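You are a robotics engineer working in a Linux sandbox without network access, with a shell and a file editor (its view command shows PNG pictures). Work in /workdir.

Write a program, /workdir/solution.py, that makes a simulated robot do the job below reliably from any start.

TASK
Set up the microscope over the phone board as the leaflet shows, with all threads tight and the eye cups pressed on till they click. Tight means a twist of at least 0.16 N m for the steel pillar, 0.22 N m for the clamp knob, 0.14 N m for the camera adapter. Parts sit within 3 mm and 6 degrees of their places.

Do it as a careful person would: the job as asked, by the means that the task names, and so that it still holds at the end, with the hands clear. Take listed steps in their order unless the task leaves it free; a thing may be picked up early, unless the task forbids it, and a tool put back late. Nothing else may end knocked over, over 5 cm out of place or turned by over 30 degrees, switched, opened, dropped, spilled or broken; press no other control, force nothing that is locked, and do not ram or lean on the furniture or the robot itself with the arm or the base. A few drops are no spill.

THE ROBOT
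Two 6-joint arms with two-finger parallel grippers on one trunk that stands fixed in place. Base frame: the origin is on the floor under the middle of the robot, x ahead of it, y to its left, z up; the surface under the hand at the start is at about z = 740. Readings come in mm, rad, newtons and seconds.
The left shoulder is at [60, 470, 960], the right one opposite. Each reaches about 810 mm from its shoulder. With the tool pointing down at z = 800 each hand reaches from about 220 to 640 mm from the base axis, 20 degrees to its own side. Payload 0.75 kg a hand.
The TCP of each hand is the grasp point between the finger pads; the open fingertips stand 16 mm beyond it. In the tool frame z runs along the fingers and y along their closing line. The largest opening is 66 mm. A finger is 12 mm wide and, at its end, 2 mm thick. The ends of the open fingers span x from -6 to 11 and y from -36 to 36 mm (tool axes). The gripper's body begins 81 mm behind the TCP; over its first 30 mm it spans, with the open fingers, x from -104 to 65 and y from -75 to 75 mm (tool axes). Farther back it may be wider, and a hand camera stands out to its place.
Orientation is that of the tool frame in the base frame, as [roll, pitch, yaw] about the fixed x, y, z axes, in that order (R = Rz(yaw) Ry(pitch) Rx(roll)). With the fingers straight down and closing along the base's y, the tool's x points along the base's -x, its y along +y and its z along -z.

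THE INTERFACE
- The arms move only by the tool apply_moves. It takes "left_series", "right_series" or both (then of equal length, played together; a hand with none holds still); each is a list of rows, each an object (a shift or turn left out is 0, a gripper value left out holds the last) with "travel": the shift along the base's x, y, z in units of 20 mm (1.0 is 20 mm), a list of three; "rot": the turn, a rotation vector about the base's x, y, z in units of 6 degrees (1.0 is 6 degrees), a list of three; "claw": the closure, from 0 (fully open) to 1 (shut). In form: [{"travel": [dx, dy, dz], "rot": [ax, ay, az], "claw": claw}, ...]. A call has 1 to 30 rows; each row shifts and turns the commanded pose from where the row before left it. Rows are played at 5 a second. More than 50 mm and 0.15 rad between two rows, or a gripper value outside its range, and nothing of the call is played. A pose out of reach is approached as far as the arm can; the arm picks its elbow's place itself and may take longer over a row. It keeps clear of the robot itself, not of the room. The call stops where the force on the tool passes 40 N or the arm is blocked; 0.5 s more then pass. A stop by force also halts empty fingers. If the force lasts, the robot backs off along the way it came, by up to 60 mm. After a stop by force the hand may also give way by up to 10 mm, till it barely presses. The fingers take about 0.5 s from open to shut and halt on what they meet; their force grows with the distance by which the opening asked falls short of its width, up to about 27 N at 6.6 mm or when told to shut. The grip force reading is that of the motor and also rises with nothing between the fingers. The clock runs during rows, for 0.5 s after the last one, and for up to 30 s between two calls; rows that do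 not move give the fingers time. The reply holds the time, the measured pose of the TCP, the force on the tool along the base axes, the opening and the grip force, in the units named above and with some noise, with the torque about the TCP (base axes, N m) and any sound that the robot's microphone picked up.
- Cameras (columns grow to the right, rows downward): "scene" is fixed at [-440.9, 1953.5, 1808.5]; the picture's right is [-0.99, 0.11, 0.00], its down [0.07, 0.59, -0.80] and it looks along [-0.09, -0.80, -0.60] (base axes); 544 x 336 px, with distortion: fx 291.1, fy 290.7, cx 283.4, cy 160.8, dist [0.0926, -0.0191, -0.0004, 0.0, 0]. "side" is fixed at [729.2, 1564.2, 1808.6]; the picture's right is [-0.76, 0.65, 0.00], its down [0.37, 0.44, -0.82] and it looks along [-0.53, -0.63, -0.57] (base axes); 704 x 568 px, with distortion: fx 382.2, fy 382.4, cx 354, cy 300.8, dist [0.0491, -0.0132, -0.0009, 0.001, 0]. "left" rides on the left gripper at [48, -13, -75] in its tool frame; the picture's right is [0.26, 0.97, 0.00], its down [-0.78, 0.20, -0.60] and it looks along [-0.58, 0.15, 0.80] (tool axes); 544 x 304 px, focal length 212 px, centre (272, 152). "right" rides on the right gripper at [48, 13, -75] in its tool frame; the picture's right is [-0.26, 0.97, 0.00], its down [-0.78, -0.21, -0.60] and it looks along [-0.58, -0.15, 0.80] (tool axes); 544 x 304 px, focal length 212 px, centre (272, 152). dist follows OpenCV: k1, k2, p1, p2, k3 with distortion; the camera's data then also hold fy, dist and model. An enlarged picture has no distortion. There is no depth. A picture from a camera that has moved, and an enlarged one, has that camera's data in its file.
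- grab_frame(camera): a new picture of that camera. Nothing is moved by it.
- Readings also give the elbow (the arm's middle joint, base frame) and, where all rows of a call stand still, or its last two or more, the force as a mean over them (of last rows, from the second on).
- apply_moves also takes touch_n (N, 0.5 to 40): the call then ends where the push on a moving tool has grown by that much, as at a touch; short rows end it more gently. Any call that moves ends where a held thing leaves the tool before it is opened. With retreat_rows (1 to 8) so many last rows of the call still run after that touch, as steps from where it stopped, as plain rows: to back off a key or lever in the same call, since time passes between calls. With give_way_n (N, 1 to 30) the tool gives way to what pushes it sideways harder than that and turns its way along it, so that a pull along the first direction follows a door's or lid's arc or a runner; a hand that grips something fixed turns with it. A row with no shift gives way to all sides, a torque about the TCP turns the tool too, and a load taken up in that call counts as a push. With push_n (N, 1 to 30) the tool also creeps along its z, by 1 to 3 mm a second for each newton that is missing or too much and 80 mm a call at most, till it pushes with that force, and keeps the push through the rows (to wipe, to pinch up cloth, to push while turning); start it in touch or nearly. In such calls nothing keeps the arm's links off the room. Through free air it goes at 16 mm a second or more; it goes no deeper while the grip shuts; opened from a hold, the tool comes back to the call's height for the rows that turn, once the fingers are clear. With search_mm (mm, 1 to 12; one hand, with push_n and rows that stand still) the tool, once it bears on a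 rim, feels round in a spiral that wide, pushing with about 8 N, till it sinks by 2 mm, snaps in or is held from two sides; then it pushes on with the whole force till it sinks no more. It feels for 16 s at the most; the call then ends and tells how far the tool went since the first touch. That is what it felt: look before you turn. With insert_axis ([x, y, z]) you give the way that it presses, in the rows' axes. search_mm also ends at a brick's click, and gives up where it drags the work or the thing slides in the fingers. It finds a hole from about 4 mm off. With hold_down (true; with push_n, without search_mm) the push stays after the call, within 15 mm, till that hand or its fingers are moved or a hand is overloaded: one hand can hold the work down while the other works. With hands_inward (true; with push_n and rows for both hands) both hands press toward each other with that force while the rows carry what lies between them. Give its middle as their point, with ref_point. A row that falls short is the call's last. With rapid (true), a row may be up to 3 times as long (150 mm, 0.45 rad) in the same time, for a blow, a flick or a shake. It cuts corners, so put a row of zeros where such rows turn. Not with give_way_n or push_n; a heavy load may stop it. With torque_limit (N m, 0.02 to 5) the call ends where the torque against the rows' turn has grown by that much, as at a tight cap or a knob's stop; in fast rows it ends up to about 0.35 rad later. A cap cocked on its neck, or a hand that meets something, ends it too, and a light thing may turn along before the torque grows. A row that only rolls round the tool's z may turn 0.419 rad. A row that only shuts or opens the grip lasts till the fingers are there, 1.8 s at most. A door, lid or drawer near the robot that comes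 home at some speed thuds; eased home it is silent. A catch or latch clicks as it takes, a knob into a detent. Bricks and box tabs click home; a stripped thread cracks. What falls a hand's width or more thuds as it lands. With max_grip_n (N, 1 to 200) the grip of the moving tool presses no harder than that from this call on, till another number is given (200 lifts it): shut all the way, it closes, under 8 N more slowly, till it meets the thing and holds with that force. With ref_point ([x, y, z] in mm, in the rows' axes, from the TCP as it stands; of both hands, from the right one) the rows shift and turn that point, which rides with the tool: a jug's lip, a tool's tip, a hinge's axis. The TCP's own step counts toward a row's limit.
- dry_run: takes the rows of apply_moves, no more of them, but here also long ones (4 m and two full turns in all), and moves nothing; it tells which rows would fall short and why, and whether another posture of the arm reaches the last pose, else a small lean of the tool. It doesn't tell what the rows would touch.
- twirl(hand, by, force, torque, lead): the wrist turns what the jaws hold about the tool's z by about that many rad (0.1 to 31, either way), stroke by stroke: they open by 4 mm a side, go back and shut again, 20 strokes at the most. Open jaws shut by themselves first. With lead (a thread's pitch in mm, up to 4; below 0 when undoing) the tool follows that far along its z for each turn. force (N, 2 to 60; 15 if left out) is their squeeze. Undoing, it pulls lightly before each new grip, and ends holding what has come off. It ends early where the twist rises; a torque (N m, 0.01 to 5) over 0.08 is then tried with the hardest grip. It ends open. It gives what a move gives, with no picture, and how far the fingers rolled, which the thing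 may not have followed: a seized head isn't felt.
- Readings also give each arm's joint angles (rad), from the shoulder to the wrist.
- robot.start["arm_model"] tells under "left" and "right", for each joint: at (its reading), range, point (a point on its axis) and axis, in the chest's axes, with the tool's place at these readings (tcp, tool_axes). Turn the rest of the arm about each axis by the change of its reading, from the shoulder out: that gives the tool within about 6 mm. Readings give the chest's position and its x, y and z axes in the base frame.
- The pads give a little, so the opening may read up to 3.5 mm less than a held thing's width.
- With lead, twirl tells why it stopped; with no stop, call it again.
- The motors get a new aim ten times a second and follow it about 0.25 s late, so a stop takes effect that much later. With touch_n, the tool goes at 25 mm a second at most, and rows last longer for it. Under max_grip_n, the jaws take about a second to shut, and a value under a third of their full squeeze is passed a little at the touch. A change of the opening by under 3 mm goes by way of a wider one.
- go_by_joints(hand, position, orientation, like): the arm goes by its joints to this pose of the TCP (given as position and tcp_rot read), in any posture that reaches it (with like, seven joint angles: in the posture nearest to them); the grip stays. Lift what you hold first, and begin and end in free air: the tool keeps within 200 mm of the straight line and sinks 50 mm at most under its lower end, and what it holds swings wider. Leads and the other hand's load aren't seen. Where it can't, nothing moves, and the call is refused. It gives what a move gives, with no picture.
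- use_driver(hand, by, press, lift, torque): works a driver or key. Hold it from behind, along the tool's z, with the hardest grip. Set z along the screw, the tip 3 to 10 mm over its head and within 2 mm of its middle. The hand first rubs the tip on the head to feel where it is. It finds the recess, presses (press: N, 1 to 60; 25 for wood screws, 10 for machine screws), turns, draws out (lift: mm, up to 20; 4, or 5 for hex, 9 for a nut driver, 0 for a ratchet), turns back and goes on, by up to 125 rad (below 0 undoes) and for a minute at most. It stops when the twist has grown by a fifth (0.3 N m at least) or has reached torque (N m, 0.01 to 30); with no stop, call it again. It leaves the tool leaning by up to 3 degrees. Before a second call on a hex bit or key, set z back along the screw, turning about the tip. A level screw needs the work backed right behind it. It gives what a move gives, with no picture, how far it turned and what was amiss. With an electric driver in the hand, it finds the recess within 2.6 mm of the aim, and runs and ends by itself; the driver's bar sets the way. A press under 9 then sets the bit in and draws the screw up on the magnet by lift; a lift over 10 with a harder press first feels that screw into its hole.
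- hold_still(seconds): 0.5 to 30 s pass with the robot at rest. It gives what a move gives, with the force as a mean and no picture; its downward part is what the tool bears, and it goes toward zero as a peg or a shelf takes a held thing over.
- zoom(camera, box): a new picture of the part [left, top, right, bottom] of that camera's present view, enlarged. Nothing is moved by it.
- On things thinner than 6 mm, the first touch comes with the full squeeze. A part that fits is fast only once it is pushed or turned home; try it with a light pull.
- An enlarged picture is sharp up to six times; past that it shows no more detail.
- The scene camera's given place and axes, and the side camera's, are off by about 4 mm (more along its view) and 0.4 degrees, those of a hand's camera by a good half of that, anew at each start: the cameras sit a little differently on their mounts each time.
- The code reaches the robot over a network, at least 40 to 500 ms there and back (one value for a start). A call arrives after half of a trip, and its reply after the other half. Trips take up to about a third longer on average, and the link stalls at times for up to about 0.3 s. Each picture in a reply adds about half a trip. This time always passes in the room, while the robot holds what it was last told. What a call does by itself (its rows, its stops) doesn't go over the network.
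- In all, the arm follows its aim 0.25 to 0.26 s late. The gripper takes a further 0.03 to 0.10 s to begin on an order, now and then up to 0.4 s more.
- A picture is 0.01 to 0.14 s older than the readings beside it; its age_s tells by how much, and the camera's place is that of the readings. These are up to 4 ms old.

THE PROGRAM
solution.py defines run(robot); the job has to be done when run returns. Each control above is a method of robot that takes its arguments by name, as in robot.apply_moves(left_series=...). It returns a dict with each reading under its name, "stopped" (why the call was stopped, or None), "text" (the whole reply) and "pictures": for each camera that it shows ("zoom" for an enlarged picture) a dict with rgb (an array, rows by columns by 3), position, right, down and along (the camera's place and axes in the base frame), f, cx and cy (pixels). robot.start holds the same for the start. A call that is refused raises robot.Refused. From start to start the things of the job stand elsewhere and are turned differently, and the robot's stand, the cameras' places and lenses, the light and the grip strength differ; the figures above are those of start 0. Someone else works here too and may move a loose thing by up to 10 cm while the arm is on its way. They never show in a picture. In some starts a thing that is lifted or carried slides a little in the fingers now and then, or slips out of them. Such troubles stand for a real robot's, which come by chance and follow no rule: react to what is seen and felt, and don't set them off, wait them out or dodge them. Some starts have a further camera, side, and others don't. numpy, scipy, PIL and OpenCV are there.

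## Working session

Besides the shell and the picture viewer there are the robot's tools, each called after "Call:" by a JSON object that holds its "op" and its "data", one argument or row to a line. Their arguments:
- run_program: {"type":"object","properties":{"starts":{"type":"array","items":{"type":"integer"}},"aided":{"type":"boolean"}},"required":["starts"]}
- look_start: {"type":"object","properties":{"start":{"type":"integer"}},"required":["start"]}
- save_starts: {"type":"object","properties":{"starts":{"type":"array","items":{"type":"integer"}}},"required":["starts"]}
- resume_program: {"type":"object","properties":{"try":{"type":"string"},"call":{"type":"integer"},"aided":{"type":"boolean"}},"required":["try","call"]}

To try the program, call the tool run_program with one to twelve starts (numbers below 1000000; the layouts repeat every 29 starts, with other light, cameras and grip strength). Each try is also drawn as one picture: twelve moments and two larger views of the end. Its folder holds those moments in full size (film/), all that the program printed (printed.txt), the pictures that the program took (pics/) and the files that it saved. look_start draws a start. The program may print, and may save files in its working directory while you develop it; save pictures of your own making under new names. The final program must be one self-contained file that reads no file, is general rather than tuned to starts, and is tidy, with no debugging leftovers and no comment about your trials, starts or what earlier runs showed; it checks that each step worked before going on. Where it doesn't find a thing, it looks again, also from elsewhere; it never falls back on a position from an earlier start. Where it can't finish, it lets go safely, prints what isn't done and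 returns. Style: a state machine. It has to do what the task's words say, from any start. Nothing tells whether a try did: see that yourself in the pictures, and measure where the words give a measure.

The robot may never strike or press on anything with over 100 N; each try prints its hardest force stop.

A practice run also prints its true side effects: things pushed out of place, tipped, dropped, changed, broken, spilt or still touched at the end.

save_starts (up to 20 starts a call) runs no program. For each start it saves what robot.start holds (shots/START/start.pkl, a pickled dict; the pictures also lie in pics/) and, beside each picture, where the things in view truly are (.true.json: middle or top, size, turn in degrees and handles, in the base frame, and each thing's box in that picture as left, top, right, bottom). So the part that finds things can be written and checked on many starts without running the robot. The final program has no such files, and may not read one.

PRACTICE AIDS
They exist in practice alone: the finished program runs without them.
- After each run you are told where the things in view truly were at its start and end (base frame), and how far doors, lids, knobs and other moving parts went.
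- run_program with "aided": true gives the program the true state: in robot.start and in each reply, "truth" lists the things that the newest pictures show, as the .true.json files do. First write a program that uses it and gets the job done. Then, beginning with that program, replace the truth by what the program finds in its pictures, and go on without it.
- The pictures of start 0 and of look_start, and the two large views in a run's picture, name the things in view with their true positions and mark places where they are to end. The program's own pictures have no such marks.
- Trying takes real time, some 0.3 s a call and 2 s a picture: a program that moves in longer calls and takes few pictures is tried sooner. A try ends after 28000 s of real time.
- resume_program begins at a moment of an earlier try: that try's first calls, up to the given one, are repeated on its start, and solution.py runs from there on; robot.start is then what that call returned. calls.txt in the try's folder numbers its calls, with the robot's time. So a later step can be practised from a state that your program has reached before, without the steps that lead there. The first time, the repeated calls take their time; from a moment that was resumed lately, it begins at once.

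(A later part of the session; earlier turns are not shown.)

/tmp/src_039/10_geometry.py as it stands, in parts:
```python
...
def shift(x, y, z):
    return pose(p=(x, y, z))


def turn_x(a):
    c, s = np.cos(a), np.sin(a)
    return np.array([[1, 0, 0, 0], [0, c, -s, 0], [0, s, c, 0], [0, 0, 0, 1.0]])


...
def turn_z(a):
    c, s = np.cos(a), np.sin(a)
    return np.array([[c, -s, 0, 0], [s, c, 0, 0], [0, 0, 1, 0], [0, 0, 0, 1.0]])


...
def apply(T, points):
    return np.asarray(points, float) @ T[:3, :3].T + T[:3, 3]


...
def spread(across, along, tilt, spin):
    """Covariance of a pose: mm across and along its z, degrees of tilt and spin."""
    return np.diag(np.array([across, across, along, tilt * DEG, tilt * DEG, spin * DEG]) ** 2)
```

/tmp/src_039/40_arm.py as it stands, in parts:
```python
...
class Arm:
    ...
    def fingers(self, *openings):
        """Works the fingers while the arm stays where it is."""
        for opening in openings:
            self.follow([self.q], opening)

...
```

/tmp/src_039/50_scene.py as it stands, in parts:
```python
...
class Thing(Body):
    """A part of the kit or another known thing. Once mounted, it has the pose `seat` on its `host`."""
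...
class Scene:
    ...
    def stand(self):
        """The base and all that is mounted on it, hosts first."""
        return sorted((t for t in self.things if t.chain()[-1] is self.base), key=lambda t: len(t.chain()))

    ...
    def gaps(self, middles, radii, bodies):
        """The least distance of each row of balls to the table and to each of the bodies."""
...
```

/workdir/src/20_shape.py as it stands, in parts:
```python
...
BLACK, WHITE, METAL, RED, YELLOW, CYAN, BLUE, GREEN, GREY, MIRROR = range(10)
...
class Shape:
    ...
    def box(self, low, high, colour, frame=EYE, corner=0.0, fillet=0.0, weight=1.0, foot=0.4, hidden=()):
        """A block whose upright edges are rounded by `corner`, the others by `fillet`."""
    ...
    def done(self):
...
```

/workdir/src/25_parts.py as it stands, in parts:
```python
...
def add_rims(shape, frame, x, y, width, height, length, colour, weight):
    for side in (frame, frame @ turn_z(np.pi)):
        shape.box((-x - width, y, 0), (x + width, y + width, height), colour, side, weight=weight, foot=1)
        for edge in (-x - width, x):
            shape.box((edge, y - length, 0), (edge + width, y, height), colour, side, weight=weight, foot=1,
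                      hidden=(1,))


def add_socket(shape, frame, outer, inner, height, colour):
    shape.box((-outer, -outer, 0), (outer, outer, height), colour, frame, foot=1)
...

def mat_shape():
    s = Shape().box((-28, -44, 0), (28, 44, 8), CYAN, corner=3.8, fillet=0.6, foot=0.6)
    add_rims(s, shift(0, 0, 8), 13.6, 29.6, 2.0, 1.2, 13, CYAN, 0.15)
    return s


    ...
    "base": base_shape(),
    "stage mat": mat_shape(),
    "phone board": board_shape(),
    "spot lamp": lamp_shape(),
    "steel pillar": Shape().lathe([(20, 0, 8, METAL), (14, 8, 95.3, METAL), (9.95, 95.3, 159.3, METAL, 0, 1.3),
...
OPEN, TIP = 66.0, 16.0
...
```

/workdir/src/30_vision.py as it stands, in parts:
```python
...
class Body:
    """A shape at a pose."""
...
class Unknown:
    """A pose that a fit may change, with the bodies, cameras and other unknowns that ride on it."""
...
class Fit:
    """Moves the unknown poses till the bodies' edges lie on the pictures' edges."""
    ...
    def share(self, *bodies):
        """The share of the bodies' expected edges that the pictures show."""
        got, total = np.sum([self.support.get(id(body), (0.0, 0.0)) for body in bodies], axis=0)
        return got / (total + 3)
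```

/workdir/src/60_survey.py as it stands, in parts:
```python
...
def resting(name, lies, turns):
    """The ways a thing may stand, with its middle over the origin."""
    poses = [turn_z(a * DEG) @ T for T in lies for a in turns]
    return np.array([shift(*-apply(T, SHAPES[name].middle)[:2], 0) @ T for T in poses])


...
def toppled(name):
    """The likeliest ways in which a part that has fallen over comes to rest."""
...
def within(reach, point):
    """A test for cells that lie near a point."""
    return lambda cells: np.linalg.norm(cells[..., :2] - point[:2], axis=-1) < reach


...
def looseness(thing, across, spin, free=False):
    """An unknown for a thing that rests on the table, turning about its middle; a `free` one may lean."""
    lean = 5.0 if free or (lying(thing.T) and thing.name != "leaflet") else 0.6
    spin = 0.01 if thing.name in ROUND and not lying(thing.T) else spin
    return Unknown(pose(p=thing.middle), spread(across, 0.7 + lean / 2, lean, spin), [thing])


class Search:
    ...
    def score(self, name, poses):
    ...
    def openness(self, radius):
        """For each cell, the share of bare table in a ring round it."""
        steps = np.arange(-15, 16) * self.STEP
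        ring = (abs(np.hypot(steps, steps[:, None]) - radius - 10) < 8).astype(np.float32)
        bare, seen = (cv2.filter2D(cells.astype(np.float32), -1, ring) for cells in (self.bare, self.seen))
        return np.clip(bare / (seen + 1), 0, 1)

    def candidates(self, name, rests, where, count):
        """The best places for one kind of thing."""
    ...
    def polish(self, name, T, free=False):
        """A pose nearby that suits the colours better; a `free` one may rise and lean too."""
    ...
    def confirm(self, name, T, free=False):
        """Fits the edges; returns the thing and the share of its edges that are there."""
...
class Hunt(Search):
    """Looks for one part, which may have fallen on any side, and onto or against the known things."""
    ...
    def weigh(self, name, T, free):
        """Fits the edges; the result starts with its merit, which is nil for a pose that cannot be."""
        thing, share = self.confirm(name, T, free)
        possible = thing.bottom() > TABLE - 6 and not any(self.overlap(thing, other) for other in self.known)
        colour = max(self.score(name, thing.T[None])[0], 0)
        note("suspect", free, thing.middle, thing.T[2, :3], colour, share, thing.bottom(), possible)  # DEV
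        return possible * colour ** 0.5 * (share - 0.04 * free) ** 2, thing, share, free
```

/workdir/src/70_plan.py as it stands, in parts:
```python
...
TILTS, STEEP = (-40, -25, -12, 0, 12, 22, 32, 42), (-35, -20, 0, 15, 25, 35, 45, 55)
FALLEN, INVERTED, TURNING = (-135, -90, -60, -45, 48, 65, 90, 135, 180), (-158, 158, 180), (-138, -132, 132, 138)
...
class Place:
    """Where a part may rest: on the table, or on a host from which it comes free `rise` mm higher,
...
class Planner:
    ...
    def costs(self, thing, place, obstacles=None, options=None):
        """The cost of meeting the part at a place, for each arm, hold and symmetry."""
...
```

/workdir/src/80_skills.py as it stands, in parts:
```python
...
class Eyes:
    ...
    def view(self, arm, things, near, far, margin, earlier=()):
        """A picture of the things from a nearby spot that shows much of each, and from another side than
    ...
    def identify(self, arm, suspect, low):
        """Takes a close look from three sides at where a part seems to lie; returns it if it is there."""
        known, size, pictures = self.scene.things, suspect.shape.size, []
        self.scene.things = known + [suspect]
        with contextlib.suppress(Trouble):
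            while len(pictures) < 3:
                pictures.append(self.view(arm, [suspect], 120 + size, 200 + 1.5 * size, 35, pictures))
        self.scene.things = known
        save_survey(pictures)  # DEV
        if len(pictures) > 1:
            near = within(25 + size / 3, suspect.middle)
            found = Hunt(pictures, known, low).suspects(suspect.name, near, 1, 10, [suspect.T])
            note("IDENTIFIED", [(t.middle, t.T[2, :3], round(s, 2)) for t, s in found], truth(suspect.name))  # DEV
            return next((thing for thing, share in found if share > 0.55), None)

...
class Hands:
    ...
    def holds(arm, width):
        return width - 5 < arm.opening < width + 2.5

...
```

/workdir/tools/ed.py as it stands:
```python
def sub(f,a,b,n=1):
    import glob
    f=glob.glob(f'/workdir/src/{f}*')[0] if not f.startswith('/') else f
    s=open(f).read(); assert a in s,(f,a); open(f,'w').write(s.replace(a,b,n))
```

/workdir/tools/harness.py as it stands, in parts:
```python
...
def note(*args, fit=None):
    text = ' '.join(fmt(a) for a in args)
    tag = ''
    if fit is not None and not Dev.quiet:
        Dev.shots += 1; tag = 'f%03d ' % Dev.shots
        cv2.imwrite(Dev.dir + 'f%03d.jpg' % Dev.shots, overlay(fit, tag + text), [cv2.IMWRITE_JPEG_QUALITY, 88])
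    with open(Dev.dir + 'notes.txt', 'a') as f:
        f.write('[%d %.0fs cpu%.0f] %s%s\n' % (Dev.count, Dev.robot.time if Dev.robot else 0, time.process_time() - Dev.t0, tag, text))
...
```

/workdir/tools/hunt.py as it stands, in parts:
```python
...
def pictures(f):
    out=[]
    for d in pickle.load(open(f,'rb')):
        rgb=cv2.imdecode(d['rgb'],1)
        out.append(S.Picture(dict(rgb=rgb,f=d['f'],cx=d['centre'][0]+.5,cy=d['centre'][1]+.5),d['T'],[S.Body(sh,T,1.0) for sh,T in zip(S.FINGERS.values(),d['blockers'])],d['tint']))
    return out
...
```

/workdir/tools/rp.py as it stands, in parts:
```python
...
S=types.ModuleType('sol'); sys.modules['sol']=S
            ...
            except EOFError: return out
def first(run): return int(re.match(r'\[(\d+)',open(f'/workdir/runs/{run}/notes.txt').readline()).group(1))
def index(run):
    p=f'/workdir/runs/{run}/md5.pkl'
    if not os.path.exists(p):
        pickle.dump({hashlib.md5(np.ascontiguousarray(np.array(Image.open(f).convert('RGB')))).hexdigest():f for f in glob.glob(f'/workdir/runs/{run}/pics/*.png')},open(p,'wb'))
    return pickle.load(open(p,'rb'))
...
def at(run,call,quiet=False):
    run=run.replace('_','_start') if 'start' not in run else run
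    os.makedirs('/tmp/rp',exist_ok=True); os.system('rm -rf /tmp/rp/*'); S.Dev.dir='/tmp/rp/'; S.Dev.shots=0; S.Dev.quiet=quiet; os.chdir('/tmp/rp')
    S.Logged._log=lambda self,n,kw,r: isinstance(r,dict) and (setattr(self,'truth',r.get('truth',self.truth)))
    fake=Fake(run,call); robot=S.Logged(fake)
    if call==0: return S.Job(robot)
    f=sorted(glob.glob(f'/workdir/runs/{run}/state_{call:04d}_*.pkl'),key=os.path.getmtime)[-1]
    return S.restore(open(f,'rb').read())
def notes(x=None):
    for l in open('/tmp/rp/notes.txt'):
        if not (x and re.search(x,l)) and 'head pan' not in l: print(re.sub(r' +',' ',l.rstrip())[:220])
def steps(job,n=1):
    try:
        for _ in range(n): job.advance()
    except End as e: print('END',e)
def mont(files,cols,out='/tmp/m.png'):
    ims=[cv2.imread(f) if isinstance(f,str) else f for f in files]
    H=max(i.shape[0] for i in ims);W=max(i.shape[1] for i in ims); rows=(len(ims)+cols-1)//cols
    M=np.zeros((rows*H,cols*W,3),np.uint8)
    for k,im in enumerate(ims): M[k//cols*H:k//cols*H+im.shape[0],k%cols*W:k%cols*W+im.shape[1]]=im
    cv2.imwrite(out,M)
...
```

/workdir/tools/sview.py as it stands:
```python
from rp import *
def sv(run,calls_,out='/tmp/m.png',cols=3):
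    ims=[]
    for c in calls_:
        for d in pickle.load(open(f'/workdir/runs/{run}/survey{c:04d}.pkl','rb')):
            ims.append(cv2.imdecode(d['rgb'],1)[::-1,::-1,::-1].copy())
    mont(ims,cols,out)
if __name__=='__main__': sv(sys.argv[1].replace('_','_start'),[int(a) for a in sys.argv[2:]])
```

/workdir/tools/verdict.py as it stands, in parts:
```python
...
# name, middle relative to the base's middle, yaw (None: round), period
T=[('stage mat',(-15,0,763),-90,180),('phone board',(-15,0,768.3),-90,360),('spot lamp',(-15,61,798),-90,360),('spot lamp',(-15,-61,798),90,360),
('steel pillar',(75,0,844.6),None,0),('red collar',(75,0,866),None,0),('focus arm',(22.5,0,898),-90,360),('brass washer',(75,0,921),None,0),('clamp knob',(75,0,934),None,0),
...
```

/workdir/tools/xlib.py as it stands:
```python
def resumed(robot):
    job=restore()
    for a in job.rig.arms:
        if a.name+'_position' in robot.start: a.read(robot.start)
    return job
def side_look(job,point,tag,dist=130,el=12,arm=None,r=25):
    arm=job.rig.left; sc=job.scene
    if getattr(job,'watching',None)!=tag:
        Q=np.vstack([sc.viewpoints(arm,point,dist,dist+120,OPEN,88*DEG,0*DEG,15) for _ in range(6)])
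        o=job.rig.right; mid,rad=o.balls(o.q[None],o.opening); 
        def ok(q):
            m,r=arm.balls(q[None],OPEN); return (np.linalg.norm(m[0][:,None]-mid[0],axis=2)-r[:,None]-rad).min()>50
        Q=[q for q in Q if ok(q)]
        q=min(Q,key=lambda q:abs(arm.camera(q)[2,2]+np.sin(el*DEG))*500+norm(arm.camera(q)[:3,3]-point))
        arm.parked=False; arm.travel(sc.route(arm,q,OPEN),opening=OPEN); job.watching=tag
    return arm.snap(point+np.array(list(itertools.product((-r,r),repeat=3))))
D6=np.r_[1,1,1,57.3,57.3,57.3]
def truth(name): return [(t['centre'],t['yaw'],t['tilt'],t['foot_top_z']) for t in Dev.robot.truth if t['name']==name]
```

```bash
cd /workdir && sed -n 1,140p src/20_shape.py | grep -n "def \|class " ; sed -n '/^class Shape/,/def box/p' src/20_shape.py; cat > /tmp/rim.py <<'E'
from hunt import *
s=S.Shape(); S.add_rims(s,S.shift(0,0,8),13.6,29.6,2.0,1.2,13,S.CYAN,1.0); RIM=s.done()
job=at('044_4',0+int(sorted(glob.glob('/workdir/runs/044_start4/state_*_seek.pkl'))[0].split('_')[-2]),True)
for run in ('044_start4','044_start12','044_start18'):
  for l in open(f'/workdir/runs/{run}/notes.txt'):
    m=re.match(r'\[(\d+).*IDENTIFIED',l)
    if not m or int(m.group(1))>800: continue
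    c=int(m.group(1)); t=eval(l[l.rindex('] [(')+2:])
    if len(t)!=1 or abs(t[0][0][2]-745)>1: continue
    (mid,yaw,tilt,_),=t
    P=pictures(f'/workdir/runs/{run}/survey{c:04d}.pkl')
    th=S.Thing('stage mat',S.shift(mid[0],mid[1],740)@S.turn_z((yaw+90)*S.DEG))
    U=[S.looseness(th,3,5)]+[S.Unknown(p.T,S.spread(.7,.7,.15,.15),[p]) for p in P[1:]]
    f=S.Fit(P,[th],U); f.run(2)
    b=S.Body(RIM,th.T); g=S.Fit(P,[b],[S.Unknown(b.T,S.spread(.3,.3,.2,.3),[b])],[th]); g.run(1)
    print(run,c,tilt,'%.2f rims %.2f of %.0f'%(f.share(th),g.share(b),g.support[id(b)][1]))
E
cp /tmp/rim.py tools/t_rim.py; cd tools && ./py t_rim.py
```

```text
12:class Solid:
15:    def __init__(self, frame, colour, planes=None, corners=None, tube=None, skin=0.25):
24:    def distance(self, points):
37:    def entries(self, eye, points, margin):
64:class Shape:
65:    def __init__(self, step=1.5):
68:    def edge(self, frame, points, tangent, n1, n2, radius, kind, weight):
76:    def paint(self, frame, points, normal, colour, area):
82:    def stations(self, length, step=None, inset=0.0):
86:    def circle(self, radius, step=None):
91:    def line(self, frame, a, b, n1, n2, radius=0.0, kind=SHARP, weight=1.0):
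96:    def lathe(self, steps, frame=EYE, bore=0.0, floor=None, weight=1.0, foot=0.4):
class Shape:
    def __init__(self, step=1.5):
        self.step, self.solids, self._edges, self._skin = step, [], [], []

    def edge(self, frame, points, tangent, n1, n2, radius, kind, weight):
        points = np.atleast_2d(points)
        if weight:
            ones = np.ones((len(points), 1))
            vectors = [(v * ones) @ frame[:3, :3].T for v in (tangent, n1, n2)]
            self._edges.append(np.hstack([apply(frame, points), *vectors,
                                          np.reshape(radius, (-1, 1)) * ones, kind * ones, weight * ones]))

    def paint(self, frame, points, normal, colour, area):
        points = np.atleast_2d(points)
        ones = np.ones((len(points), 1))
        self._skin.append(np.hstack([apply(frame, points), (normal * ones) @ frame[:3, :3].T, colour * ones,
                                     area / len(points) * ones]))

    def stations(self, length, step=None, inset=0.0):
        count = max(1, int(round(length / (step or self.step) + 0.237)))
        return (inset + (np.arange(count) + 0.5) / count * (1 - 2 * inset))[:, None]

    def circle(self, radius, step=None):
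        count = 4 * max(2, int(round(radius * 1.57 / (step or self.step) + 0.237)))
        a = (np.arange(count) + 0.5) * 2 * np.pi / count
        return np.c_[np.cos(a), np.sin(a), 0 * a]

    def line(self, frame, a, b, n1, n2, radius=0.0, kind=SHARP, weight=1.0):
        a, b = np.asarray(a, float), np.asarray(b, float)
        self.edge(frame, a + (b - a) * self.stations(norm(b - a), inset=0.04), unit(b - a),
                  unit(n1), unit(n2), radius, kind, weight)

    def lathe(self, steps, frame=EYE, bore=0.0, floor=None, weight=1.0, foot=0.4):
        """A turned body from (radius, low, high, colour, low fillet, high fillet) steps."""
        steps = [tuple(s) + (0.0,) * (6 - len(s)) for s in steps]
        for i, (r, low, high, colour, *fillets) in enumerate(steps):
            below = steps[i - 1][0] if i else 0.0
            above = steps[i + 1][0] if i + 1 < len(steps) else 0.0
            for z, sign, other, f in ((low, -1, below, fillets[0]), (high, 1, above, fillets[1])):
                out = self.circle(r)
                along = np.cross(UP, out)
                if other < r:
                    w = weight * (foot if i == 0 and sign < 0 else 1)
                    self.edge(frame, out * (r - f) + UP * (z - sign * f), along, out, sign * UP, f,
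                              ROUNDED if f else SHARP, w)
                    inner = max(other, bore)
                    rings = inner + self.stations(r - inner, 4.0)[:, 0] * (r - inner)
                    for ring in rings:
                        self.paint(frame, self.circle(ring, 4.0) * ring + UP * z, sign * UP, colour,
                                   2 * np.pi * ring * (r - inner) / len(rings))
                elif other == r and sign > 0:
                    self.edge(frame, out * r + UP * z, along, out, out, 0, SHARP, weight)
                elif other > r and colour != steps[i + sign][3]:
                    self.edge(frame, out * r + UP * z, along, out, -sign * UP, 0, HOLLOW, weight * 0.5)
            if high - low - sum(fillets) > 1.4:
                self.line(frame, UP * (low + fillets[0]), UP * (high - fillets[1]), UP, UP, r, AXIS, weight)
            out, levels = self.circle(r, 4.0), low + self.stations(high - low, 4.0)[:, 0] * (high - low)
            wall = MIRROR if colour == METAL else colour
            for z in levels:
                band = 2 * np.pi * (high - low) / len(levels)
                self.paint(frame, out * r + UP * z, out, wall, band * r)
                if bore and z > max(steps[-1][2] - 1.5 * bore, -np.inf if floor is None else floor):
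                    self.paint(frame, out * bore + UP * z, -out, colour, band * bore)
            skin = 0.25 + 0.3 * max(fillets)
            if bore and floor is not None and low < floor:
                self.solids.append(Solid(frame, wall, tube=(r, 0, low, min(floor, high)), skin=skin))
                low = floor
            if low < high:
                self.solids.append(Solid(frame, wall, tube=(r, bore, low, high), skin=skin))
        if bore:
            out = self.circle(bore)
            along = np.cross(UP, out)
            self.edge(frame, out * bore + UP * steps[-1][2], along, -out, UP, 0, SHARP, weight)
            if floor is None:
                self.edge(frame, out * bore + UP * steps[0][1], along, -out, -UP, 0, SHARP, weight * foot)
        return self

    def mark(self, frame, radius, z, colour=None, weight=1.0):
        """A round patch of another colour on a flat face."""
        out = self.circle(radius)
        self.edge(frame, out * radius + UP * z, np.cross(UP, out), UP, UP, 0, SHARP, weight)
        if colour is not None:
            for rows in self._skin:
                local = apply(inv(frame), rows[:, :3])
                rows[(np.hypot(local[:, 0], local[:, 1]) < radius) & (abs(local[:, 2] - z) < 0.1), 6] = colour
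        return self

    def box(self, low, high, colour, frame=EYE, corner=0.0, fillet=0.0, weight=1.0, foot=0.4, hidden=()):
044_start4 217 180 0.75 rims 0.00 of 71
044_start4 258 0 0.80 rims 0.65 of 86
044_start4 302 180 0.71 rims 0.00 of 124
044_start4 420 0 0.79 rims 0.66 of 82
044_start4 464 180 0.78 rims 0.00 of 62
044_start4 504 0 0.86 rims 0.64 of 100
044_start4 551 180 0.78 rims 0.00 of 69
044_start4 594 0 0.86 rims 0.68 of 85
044_start4 647 180 0.78 rims 0.00 of 97
044_start4 698 0 0.89 rims 0.66 of 131
044_start4 739 0 0.86 rims 0.75 of 137
044_start4 787 180 0.72 rims 0.00 of 115
044_start12 208 180 0.69 rims 0.00 of 129
044_start12 238 180 0.66 rims 0.00 of 110
044_start12 278 0 0.71 rims 0.53 of 111
044_start12 318 180 0.72 rims 0.00 of 85
044_start12 357 0 0.81 rims 0.50 of 135
044_start12 396 180 0.71 rims 0.01 of 130
044_start12 437 0 0.75 rims 0.51 of 115
044_start12 478 180 0.78 rims 0.00 of 146
044_start12 517 0 0.87 rims 0.58 of 136
044_start12 562 180 0.63 rims 0.00 of 114
044_start12 588 180 0.64 rims 0.00 of 109
044_start12 628 0 0.80 rims 0.62 of 111
044_start12 670 180 0.66 rims 0.00 of 117
044_start12 711 0 0.85 rims 0.60 of 120
044_start12 754 180 0.76 rims 0.00 of 113
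044_start12 790 180 0.74 rims 0.00 of 127
044_start18 184 180 0.69 rims 0.01 of 63
044_start18 223 0 0.88 rims 0.69 of 93
044_start18 259 180 0.63 rims 0.00 of 69
044_start18 298 180 0.56 rims 0.01 of 66
044_start18 337 0 0.71 rims 0.51 of 72
044_start18 377 180 0.62 rims 0.00 of 106
044_start18 417 0 0.82 rims 0.46 of 117
044_start18 459 180 0.66 rims 0.00 of 123
044_start18 497 0 0.77 rims 0.57 of 55
044_start18 537 180 0.71 rims 0.00 of 38
044_start18 558 180 0.65 rims 0.00 of 102
044_start18 583 180 0.69 rims 0.01 of 93
044_start18 624 0 0.83 rims 0.70 of 120
044_start18 671 180 0.65 rims 0.00 of 107
044_start18 717 0 0.70 rims 0.28 of 77
044_start18 763 180 0.67 rims 0.00 of 59
```

```bash
cd /workdir && tools/py - <<'E'
from ed import sub
sub('25','''                      hidden=(1,))

''','''                      hidden=(1,))
    return shape

''')
sub('25','''def mat_shape():
    s = Shape().box((-28, -44, 0), (28, 44, 8), CYAN, corner=3.8, fillet=0.6, foot=0.6)
    add_rims(s, shift(0, 0, 8), 13.6, 29.6, 2.0, 1.2, 13, CYAN, 0.15)
    return s
''','''def mat_rims(shape, weight):
    return add_rims(shape, shift(0, 0, 8), 13.6, 29.6, 2.0, 1.2, 13, CYAN, weight)


def mat_shape():
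    return mat_rims(Shape().box((-28, -44, 0), (28, 44, 8), CYAN, corner=3.8, fillet=0.6, foot=0.6), 0.15)
''')
sub('25','''    "stage mat": mat_shape(),
''','''    "stage mat": mat_shape(),
    "mat rims": mat_rims(Shape(), 1.0),
''')
sub('60','''        colour = max(self.score(name, thing.T[None])[0], 0)
''','''        colour = max(self.score(name, thing.T[None])[0], 0)
        if name == "stage mat" and self.shows_rims(thing) != (thing.T[2, 2] > 0):
            colour /= 4
''')
open('src/60_survey.py','a').write('''
    def shows_rims(self, mat):
        """Whether the mat's upper face has the low rims, which are all that tells it from the other face."""
        T = mat.T if mat.T[2, 2] > 0 else mat.T @ shift(0, 0, 8) @ turn_x(np.pi)
        rims = Thing("mat rims", T)
        fit = Fit(self.pictures, [rims], [Unknown(T, spread(0.8, 0.5, 0.5, 0.8), [rims])], self.known)
        fit.run(1)
        note("rims", fit.share(rims))  # DEV
        return fit.share(rims) > 0.14
''')
sub('80','''        self.scene.things = known + [suspect]
        with contextlib.suppress(Trouble):
            while len(pictures) < 3:
                pictures.append(self.view(arm, [suspect], 120 + size, 200 + 1.5 * size, 35, pictures))
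''','''        self.scene.things = known + [suspect]
        with contextlib.suppress(Trouble):
            arm.fingers(OPEN)
            while len(pictures) < 3:
                pictures.append(self.view(arm, [suspect], 120 + size, 200 + 1.5 * size, 30, pictures))
''')
E
cat > /tmp/b.py <<'E'
from rp import *
job=at('044_1',223); th=job.leg.thing; print(th.T[:3,3],th.T[2,:3])
def table(opts):
    c=job.planner.costs(th,S.Place(th.T),options=opts)
    for k in range(2):
        o=np.argsort(c[k,:,0])[:6]; print(k,[(opts[h].point.tolist(),opts[h].width,opts[h].tilt,round(c[k,h,0],1)) for h in o if np.isfinite(c[k,h,0])])
job.planner.failures=[]
table(S.holds('phone board',*[((0,y,1.4),1.2,26,[90,270],S.TILTS) for y in (0,21,-21)]))
table(S.holds('phone board',*[((x,0,1.4),1.2,58,[0,180],S.TILTS) for x in (0,7,-7)]))
E
tools/py /tmp/b.py; python3 tools/fm.py 044_start1 2 89 174 192 213
```

```text
[432.87 -55.44 763.66] [ 0.06 -0.2   0.98]
0 [([0.0, -21.0, 1.4], 26, -25, np.float64(2.9)), ([0.0, -21.0, 1.4], 26, 32, np.float64(2.9)), ([0.0, -21.0, 1.4], 26, 42, np.float64(3.0)), ([0.0, -21.0, 1.4], 26, -40, np.float64(3.0)), ([0.0, 21.0, 1.4], 26, 12, np.float64(3.1)), ([0.0, -21.0, 1.4], 26, 22, np.float64(3.2))]
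1 [([0.0, 21.0, 1.4], 26, -12, np.float64(3.2)), ([0.0, 21.0, 1.4], 26, 12, np.float64(3.2)), ([0.0, 21.0, 1.4], 26, 0, np.float64(3.5)), ([0.0, 21.0, 1.4], 26, 22, np.float64(3.8)), ([0.0, -21.0, 1.4], 26, 22, np.float64(3.9)), ([0.0, -21.0, 1.4], 26, -12, np.float64(4.2))]
0 [([7.0, 0.0, 1.4], 58, 22, np.float64(2.2)), ([7.0, 0.0, 1.4], 58, -25, np.float64(2.2)), ([-7.0, 0.0, 1.4], 58, -12, np.float64(2.2)), ([7.0, 0.0, 1.4], 58, -12, np.float64(2.2)), ([7.0, 0.0, 1.4], 58, 32, np.float64(2.2)), ([-7.0, 0.0, 1.4], 58, -25, np.float64(2.3))]
1 [([7.0, 0.0, 1.4], 58, -25, np.float64(2.3)), ([-7.0, 0.0, 1.4], 58, -25, np.float64(2.3)), ([7.0, 0.0, 1.4], 58, 32, np.float64(2.3)), ([-7.0, 0.0, 1.4], 58, 22, np.float64(2.3)), ([7.0, 0.0, 1.4], 58, 22, np.float64(2.3)), ([-7.0, 0.0, 1.4], 58, 32, np.float64(2.3))]
```

View /tmp/m.png

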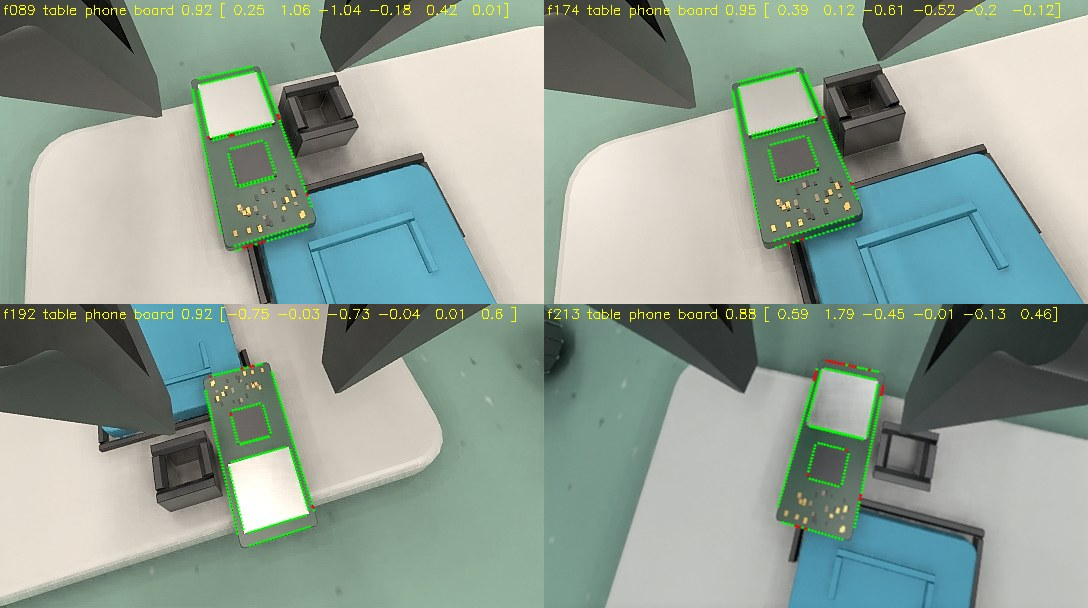

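```bash
cd /workdir && tools/py - <<'E'
from ed import sub
sub('70','''    "stage mat": [((0, 0, 3), 1.5, 56, [90], TILTS), ((0, 0, 5), 1.5, 56, [90], INVERTED, 2.0)]
    + [((0, y, 5), 1.5, 56, [90], TURNING, 2.0) for y in (30, -30)],
    "phone board": [((0, 0, 1.4), 1.2, 26, [90, 270], TILTS), ((0, 0, 2.2), 1.2, 26, [90, 270], INVERTED, 2.0)]
    + [((0, y, 2.2), 1.2, 26, [90, 270], TURNING, 2.0) for y in (19, -19)],
''','''    "stage mat": [((0, 0, 3), 1.5, 56, [90], TILTS), ((0, 0, 5), 1.5, 56, [90], INVERTED, 2.0)]
    + [((0, y, 5), 1.5, 56, [90], TURNING, 2.0) for y in (30, -30)]
    + [((0, y, 4), 1.5, 56, [90], EITHER_SIDE, 4.0) for y in (28, -28)],
    "phone board": [((0, 0, 1.4), 1.2, 26, [90, 270], TILTS), ((0, 0, 2.2), 1.2, 26, [90, 270], INVERTED, 2.0)]
    + [((0, y, 2.2), 1.2, 26, [90, 270], TURNING, 2.0) for y in (19, -19)]
    + [((0, y, 1.6), 1.2, 26, [90, 270], EITHER_SIDE, 4.0) for y in (21, -21)]
    + [((0, 0, 1.6), 1.2, 58, [0, 180], EITHER_SIDE, 4.0)],
''')
sub('70','''HOLDS = {name''','''EITHER_SIDE = (-25, 0, 25, 155, 180, -155)
HOLDS = {name''')
sub('70','''                  ((0, 0, 23), 3.5, 13.8, (75, 90, 105, 255, 270, 285), (-130, -110, -90, 90, 110, 130), 2.0)],
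''','''                  ((0, 0, 23), 3.5, 13.8, (75, 90, 105, 255, 270, 285), (-130, -110, -90, 90, 110, 130), 2.0),
                  ((0, 0, 38), 4, 13.8, range(-160, 181, 20), (-110, -90, 90, 110), 4.0),
                  ((0, 0, 53), 4, 13.8, range(-150, 181, 30), (-110, -90, 90, 110), 4.0)],
''')
sub('80','''        gap = self.scene.gaps(middles, radii, [self.scene.base] * (not thing.host)).min()
''','''        gap = self.scene.gaps(middles, radii, [] if thing.host else self.scene.stand()).min()
''')
E
cat > /tmp/b.py <<'E'
from rp import *
import time
print({k:len(v) for k,v in S.HOLDS.items()})
job=at('044_1',223); job.planner.failures=[]; job.planner.daring=0; t=time.time(); job.state='plan'; steps(job); print(time.time()-t); notes()
job=at('044_18',1437); th=job.step.thing; print(th.T[:3,3],th.T[2,:3]); job.planner.daring=0
opts=S.HOLDS[th.name]
c=job.planner.costs(th,S.Place(th.T)); print(c.min(2).round(1)); print([(h.point[2],h.tilt) for h in opts])
print([(b.shape.low,b.shape.high) for b in job.scene.blocks])
E
tools/py /tmp/b.py; tools/py tools/sview.py 044_18 1437 1276
```

```text
{'stage mat': 30, 'phone board': 74, 'spot lamp': 283, 'steel pillar': 17, 'red collar': 17, 'focus arm': 61, 'brass washer': 8, 'clamp knob': 17, 'microscope head': 130, 'camera adapter': 17, 'blue camera': 17, 'eyepiece': 17, 'eye cup': 17}
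2.8213603496551514
[223 0s cpu5] plan phone board right tilt 0 hold 69 total 21.66 pick 3.21 put 2.80 stop 58 [ 474. -538. 740.]
[556.7  -80.81 779.84] [-0.02 -0.98 -0.18]
[[inf inf inf inf inf inf inf inf inf inf inf inf inf inf inf inf inf]
 [inf inf inf inf inf inf inf inf inf inf inf inf inf inf inf inf inf]]
[(np.float64(85.0), 33), (np.float64(85.0), 39), (np.float64(85.0), 45), (np.float64(85.0), 52), (np.float64(140.0), 0), (np.float64(140.0), 30), (np.float64(140.0), 55), (np.float64(140.0), 63), (np.float64(140.0), 70), (np.float64(146.0), 77), (np.float64(146.0), 85), (np.float64(70.0), -90), (np.float64(70.0), -60), (np.float64(70.0), 60), (np.float64(70.0), 75), (np.float64(70.0), 90), (np.float64(70.0), 115)]
[(array([-200., -882.,    0.]), array([1200., -679., 1600.])), (array([528., 404., 740.]), array([672., 518., 785.])), (array([678.,  26., 740.]), array([822.,  74., 785.]))]
```

View /tmp/m.png

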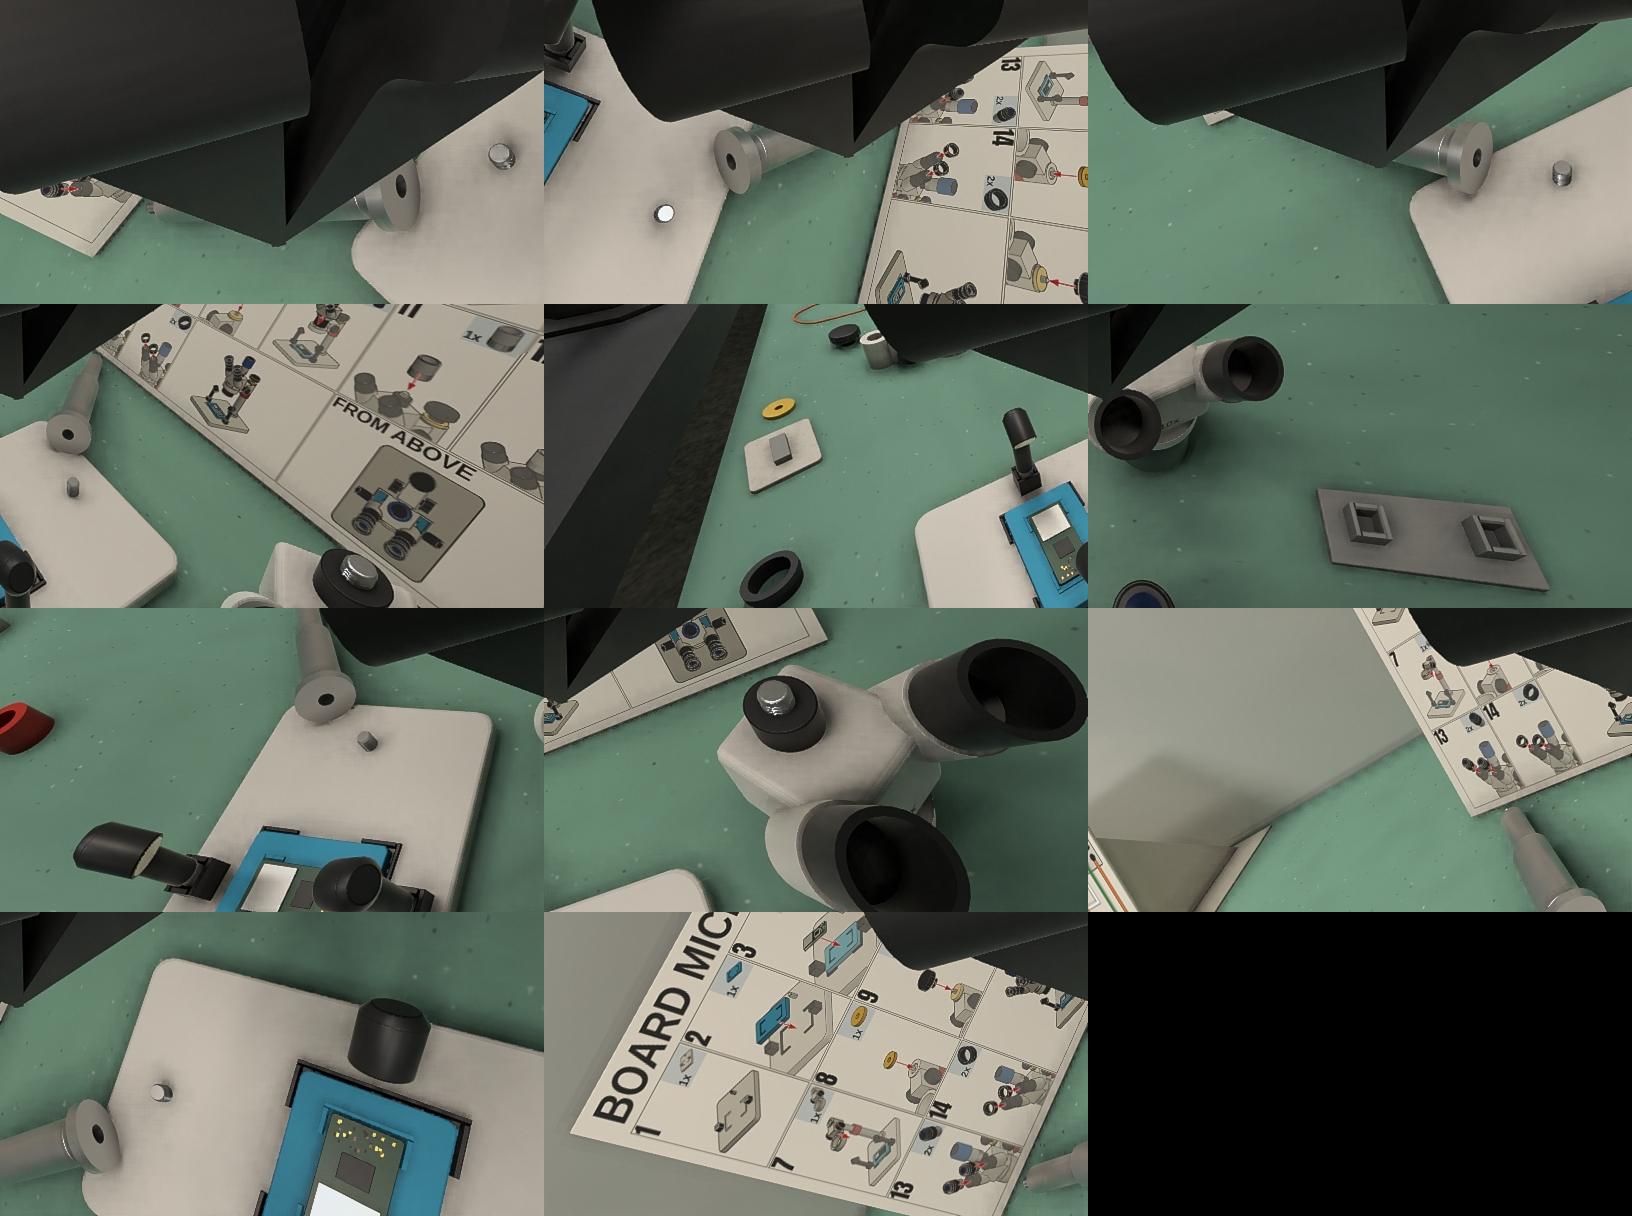

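```bash
cd /workdir && tools/py - <<'E'
from ed import sub
sub('70','''                     ((0, 0, 70), 6, 28, [0], (-90, -60, 60, 75, 90, 115), 2.0)],''','''                     ((0, 0, 68), 6, 28, [0], (-135, -120, -90, -60, -45, 60, 75, 90, 120, 135), 2.0)],''')
E
cat > tools/t_b.py <<'E'
from hunt import *
job=at('044_18',1437); th=job.step.thing; job.planner.daring=0; T=th.T
c=job.planner.costs(th,S.Place(th.T)); print(c.min(2).round(1))
job.state='plan'; steps(job); notes()
P=pictures('/workdir/runs/044_start18/survey1276.pkl')
h=S.Hunt(P,[x for x in job.scene.things if x is not th],job.edges)
print('true',h.score(th.name,T[None]),h.confirm(th.name,T,True)[1], h.openness(70)[int((621-150)/6),int((-25+760)/6)])
for rests in [S.resting(th.name,[t],S.FULL) for t in S.toppled(th.name)]:
    for _,C,_ in h.candidates(th.name,rests,S.within(170,np.array([540,-107.])),3):
        F=h.polish(th.name,C,True)
        print(S.apply(C,th.shape.middle),C[:3,2],h.score(th.name,C[None]),'|',S.apply(F,th.shape.middle),F[:3,2],h.score(th.name,F[None]))
print(S.apply(T,th.shape.middle),T[:3,2])
im=[np.clip(o[S.MIRROR]*60+100,0,255).astype(np.uint8)[::-1,::-1,None].repeat(3,2) for o in h.odds]+[np.clip(o[S.METAL]*60+100,0,255).astype(np.uint8)[::-1,::-1,None].repeat(3,2) for o in h.odds]
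mont(im,4)
E
cd tools; ./py t_b.py
```

```text
[[inf inf inf inf inf inf inf inf inf inf inf 8.5 inf inf inf inf inf inf inf 7.8]
 [inf inf inf inf inf inf inf inf inf inf inf inf inf inf inf inf inf inf inf inf]]
[1437 0s cpu4] plan steel pillar right tilt 135 hold 19 total 29.52 pick 7.80 put 1.47 stop 47 [ 288. -216.3 760.49]
true [1420.03] 0.7410485197102699 0.9352518
[ 651.47 -123.76  754.57] [ 0.11 -0.99 -0.07] [8257.49] | [ 649.83 -128.06  760.42] [ 0.13 -0.98 -0.15] [9084.06]
[ 648.87 -126.73  754.57] [-0.05  1.   -0.07] [6672.27] | [ 650.63 -117.06  762.37] [-0.14  0.97  0.18] [7930.73]
[ 654.58 -173.95  754.57] [ 0.06 -1.   -0.07] [7684.17] | [ 651.22 -169.12  760.09] [ 0.11 -0.99 -0.11] [8278.69]
[ 653.08 -199.92  754.57] [ 0.05  1.   -0.07] [4772.72] | [ 654.31 -194.13  754.24] [-0.11  0.98  0.18] [6156.11]
[647.92 -61.74 754.57] [-0.12  0.99 -0.07] [6383.29] | [641.5  -65.37 765.1 ] [-0.22  0.96  0.15] [8013.28]
[646.06 -59.21 754.57] [ 0.11 -0.99 -0.07] [6232.97] | [639.73 -62.39 765.5 ] [ 0.16 -0.97 -0.18] [7730.96]
[621.02 -25.13 764.19] [ 0.74  0.64 -0.18]
```

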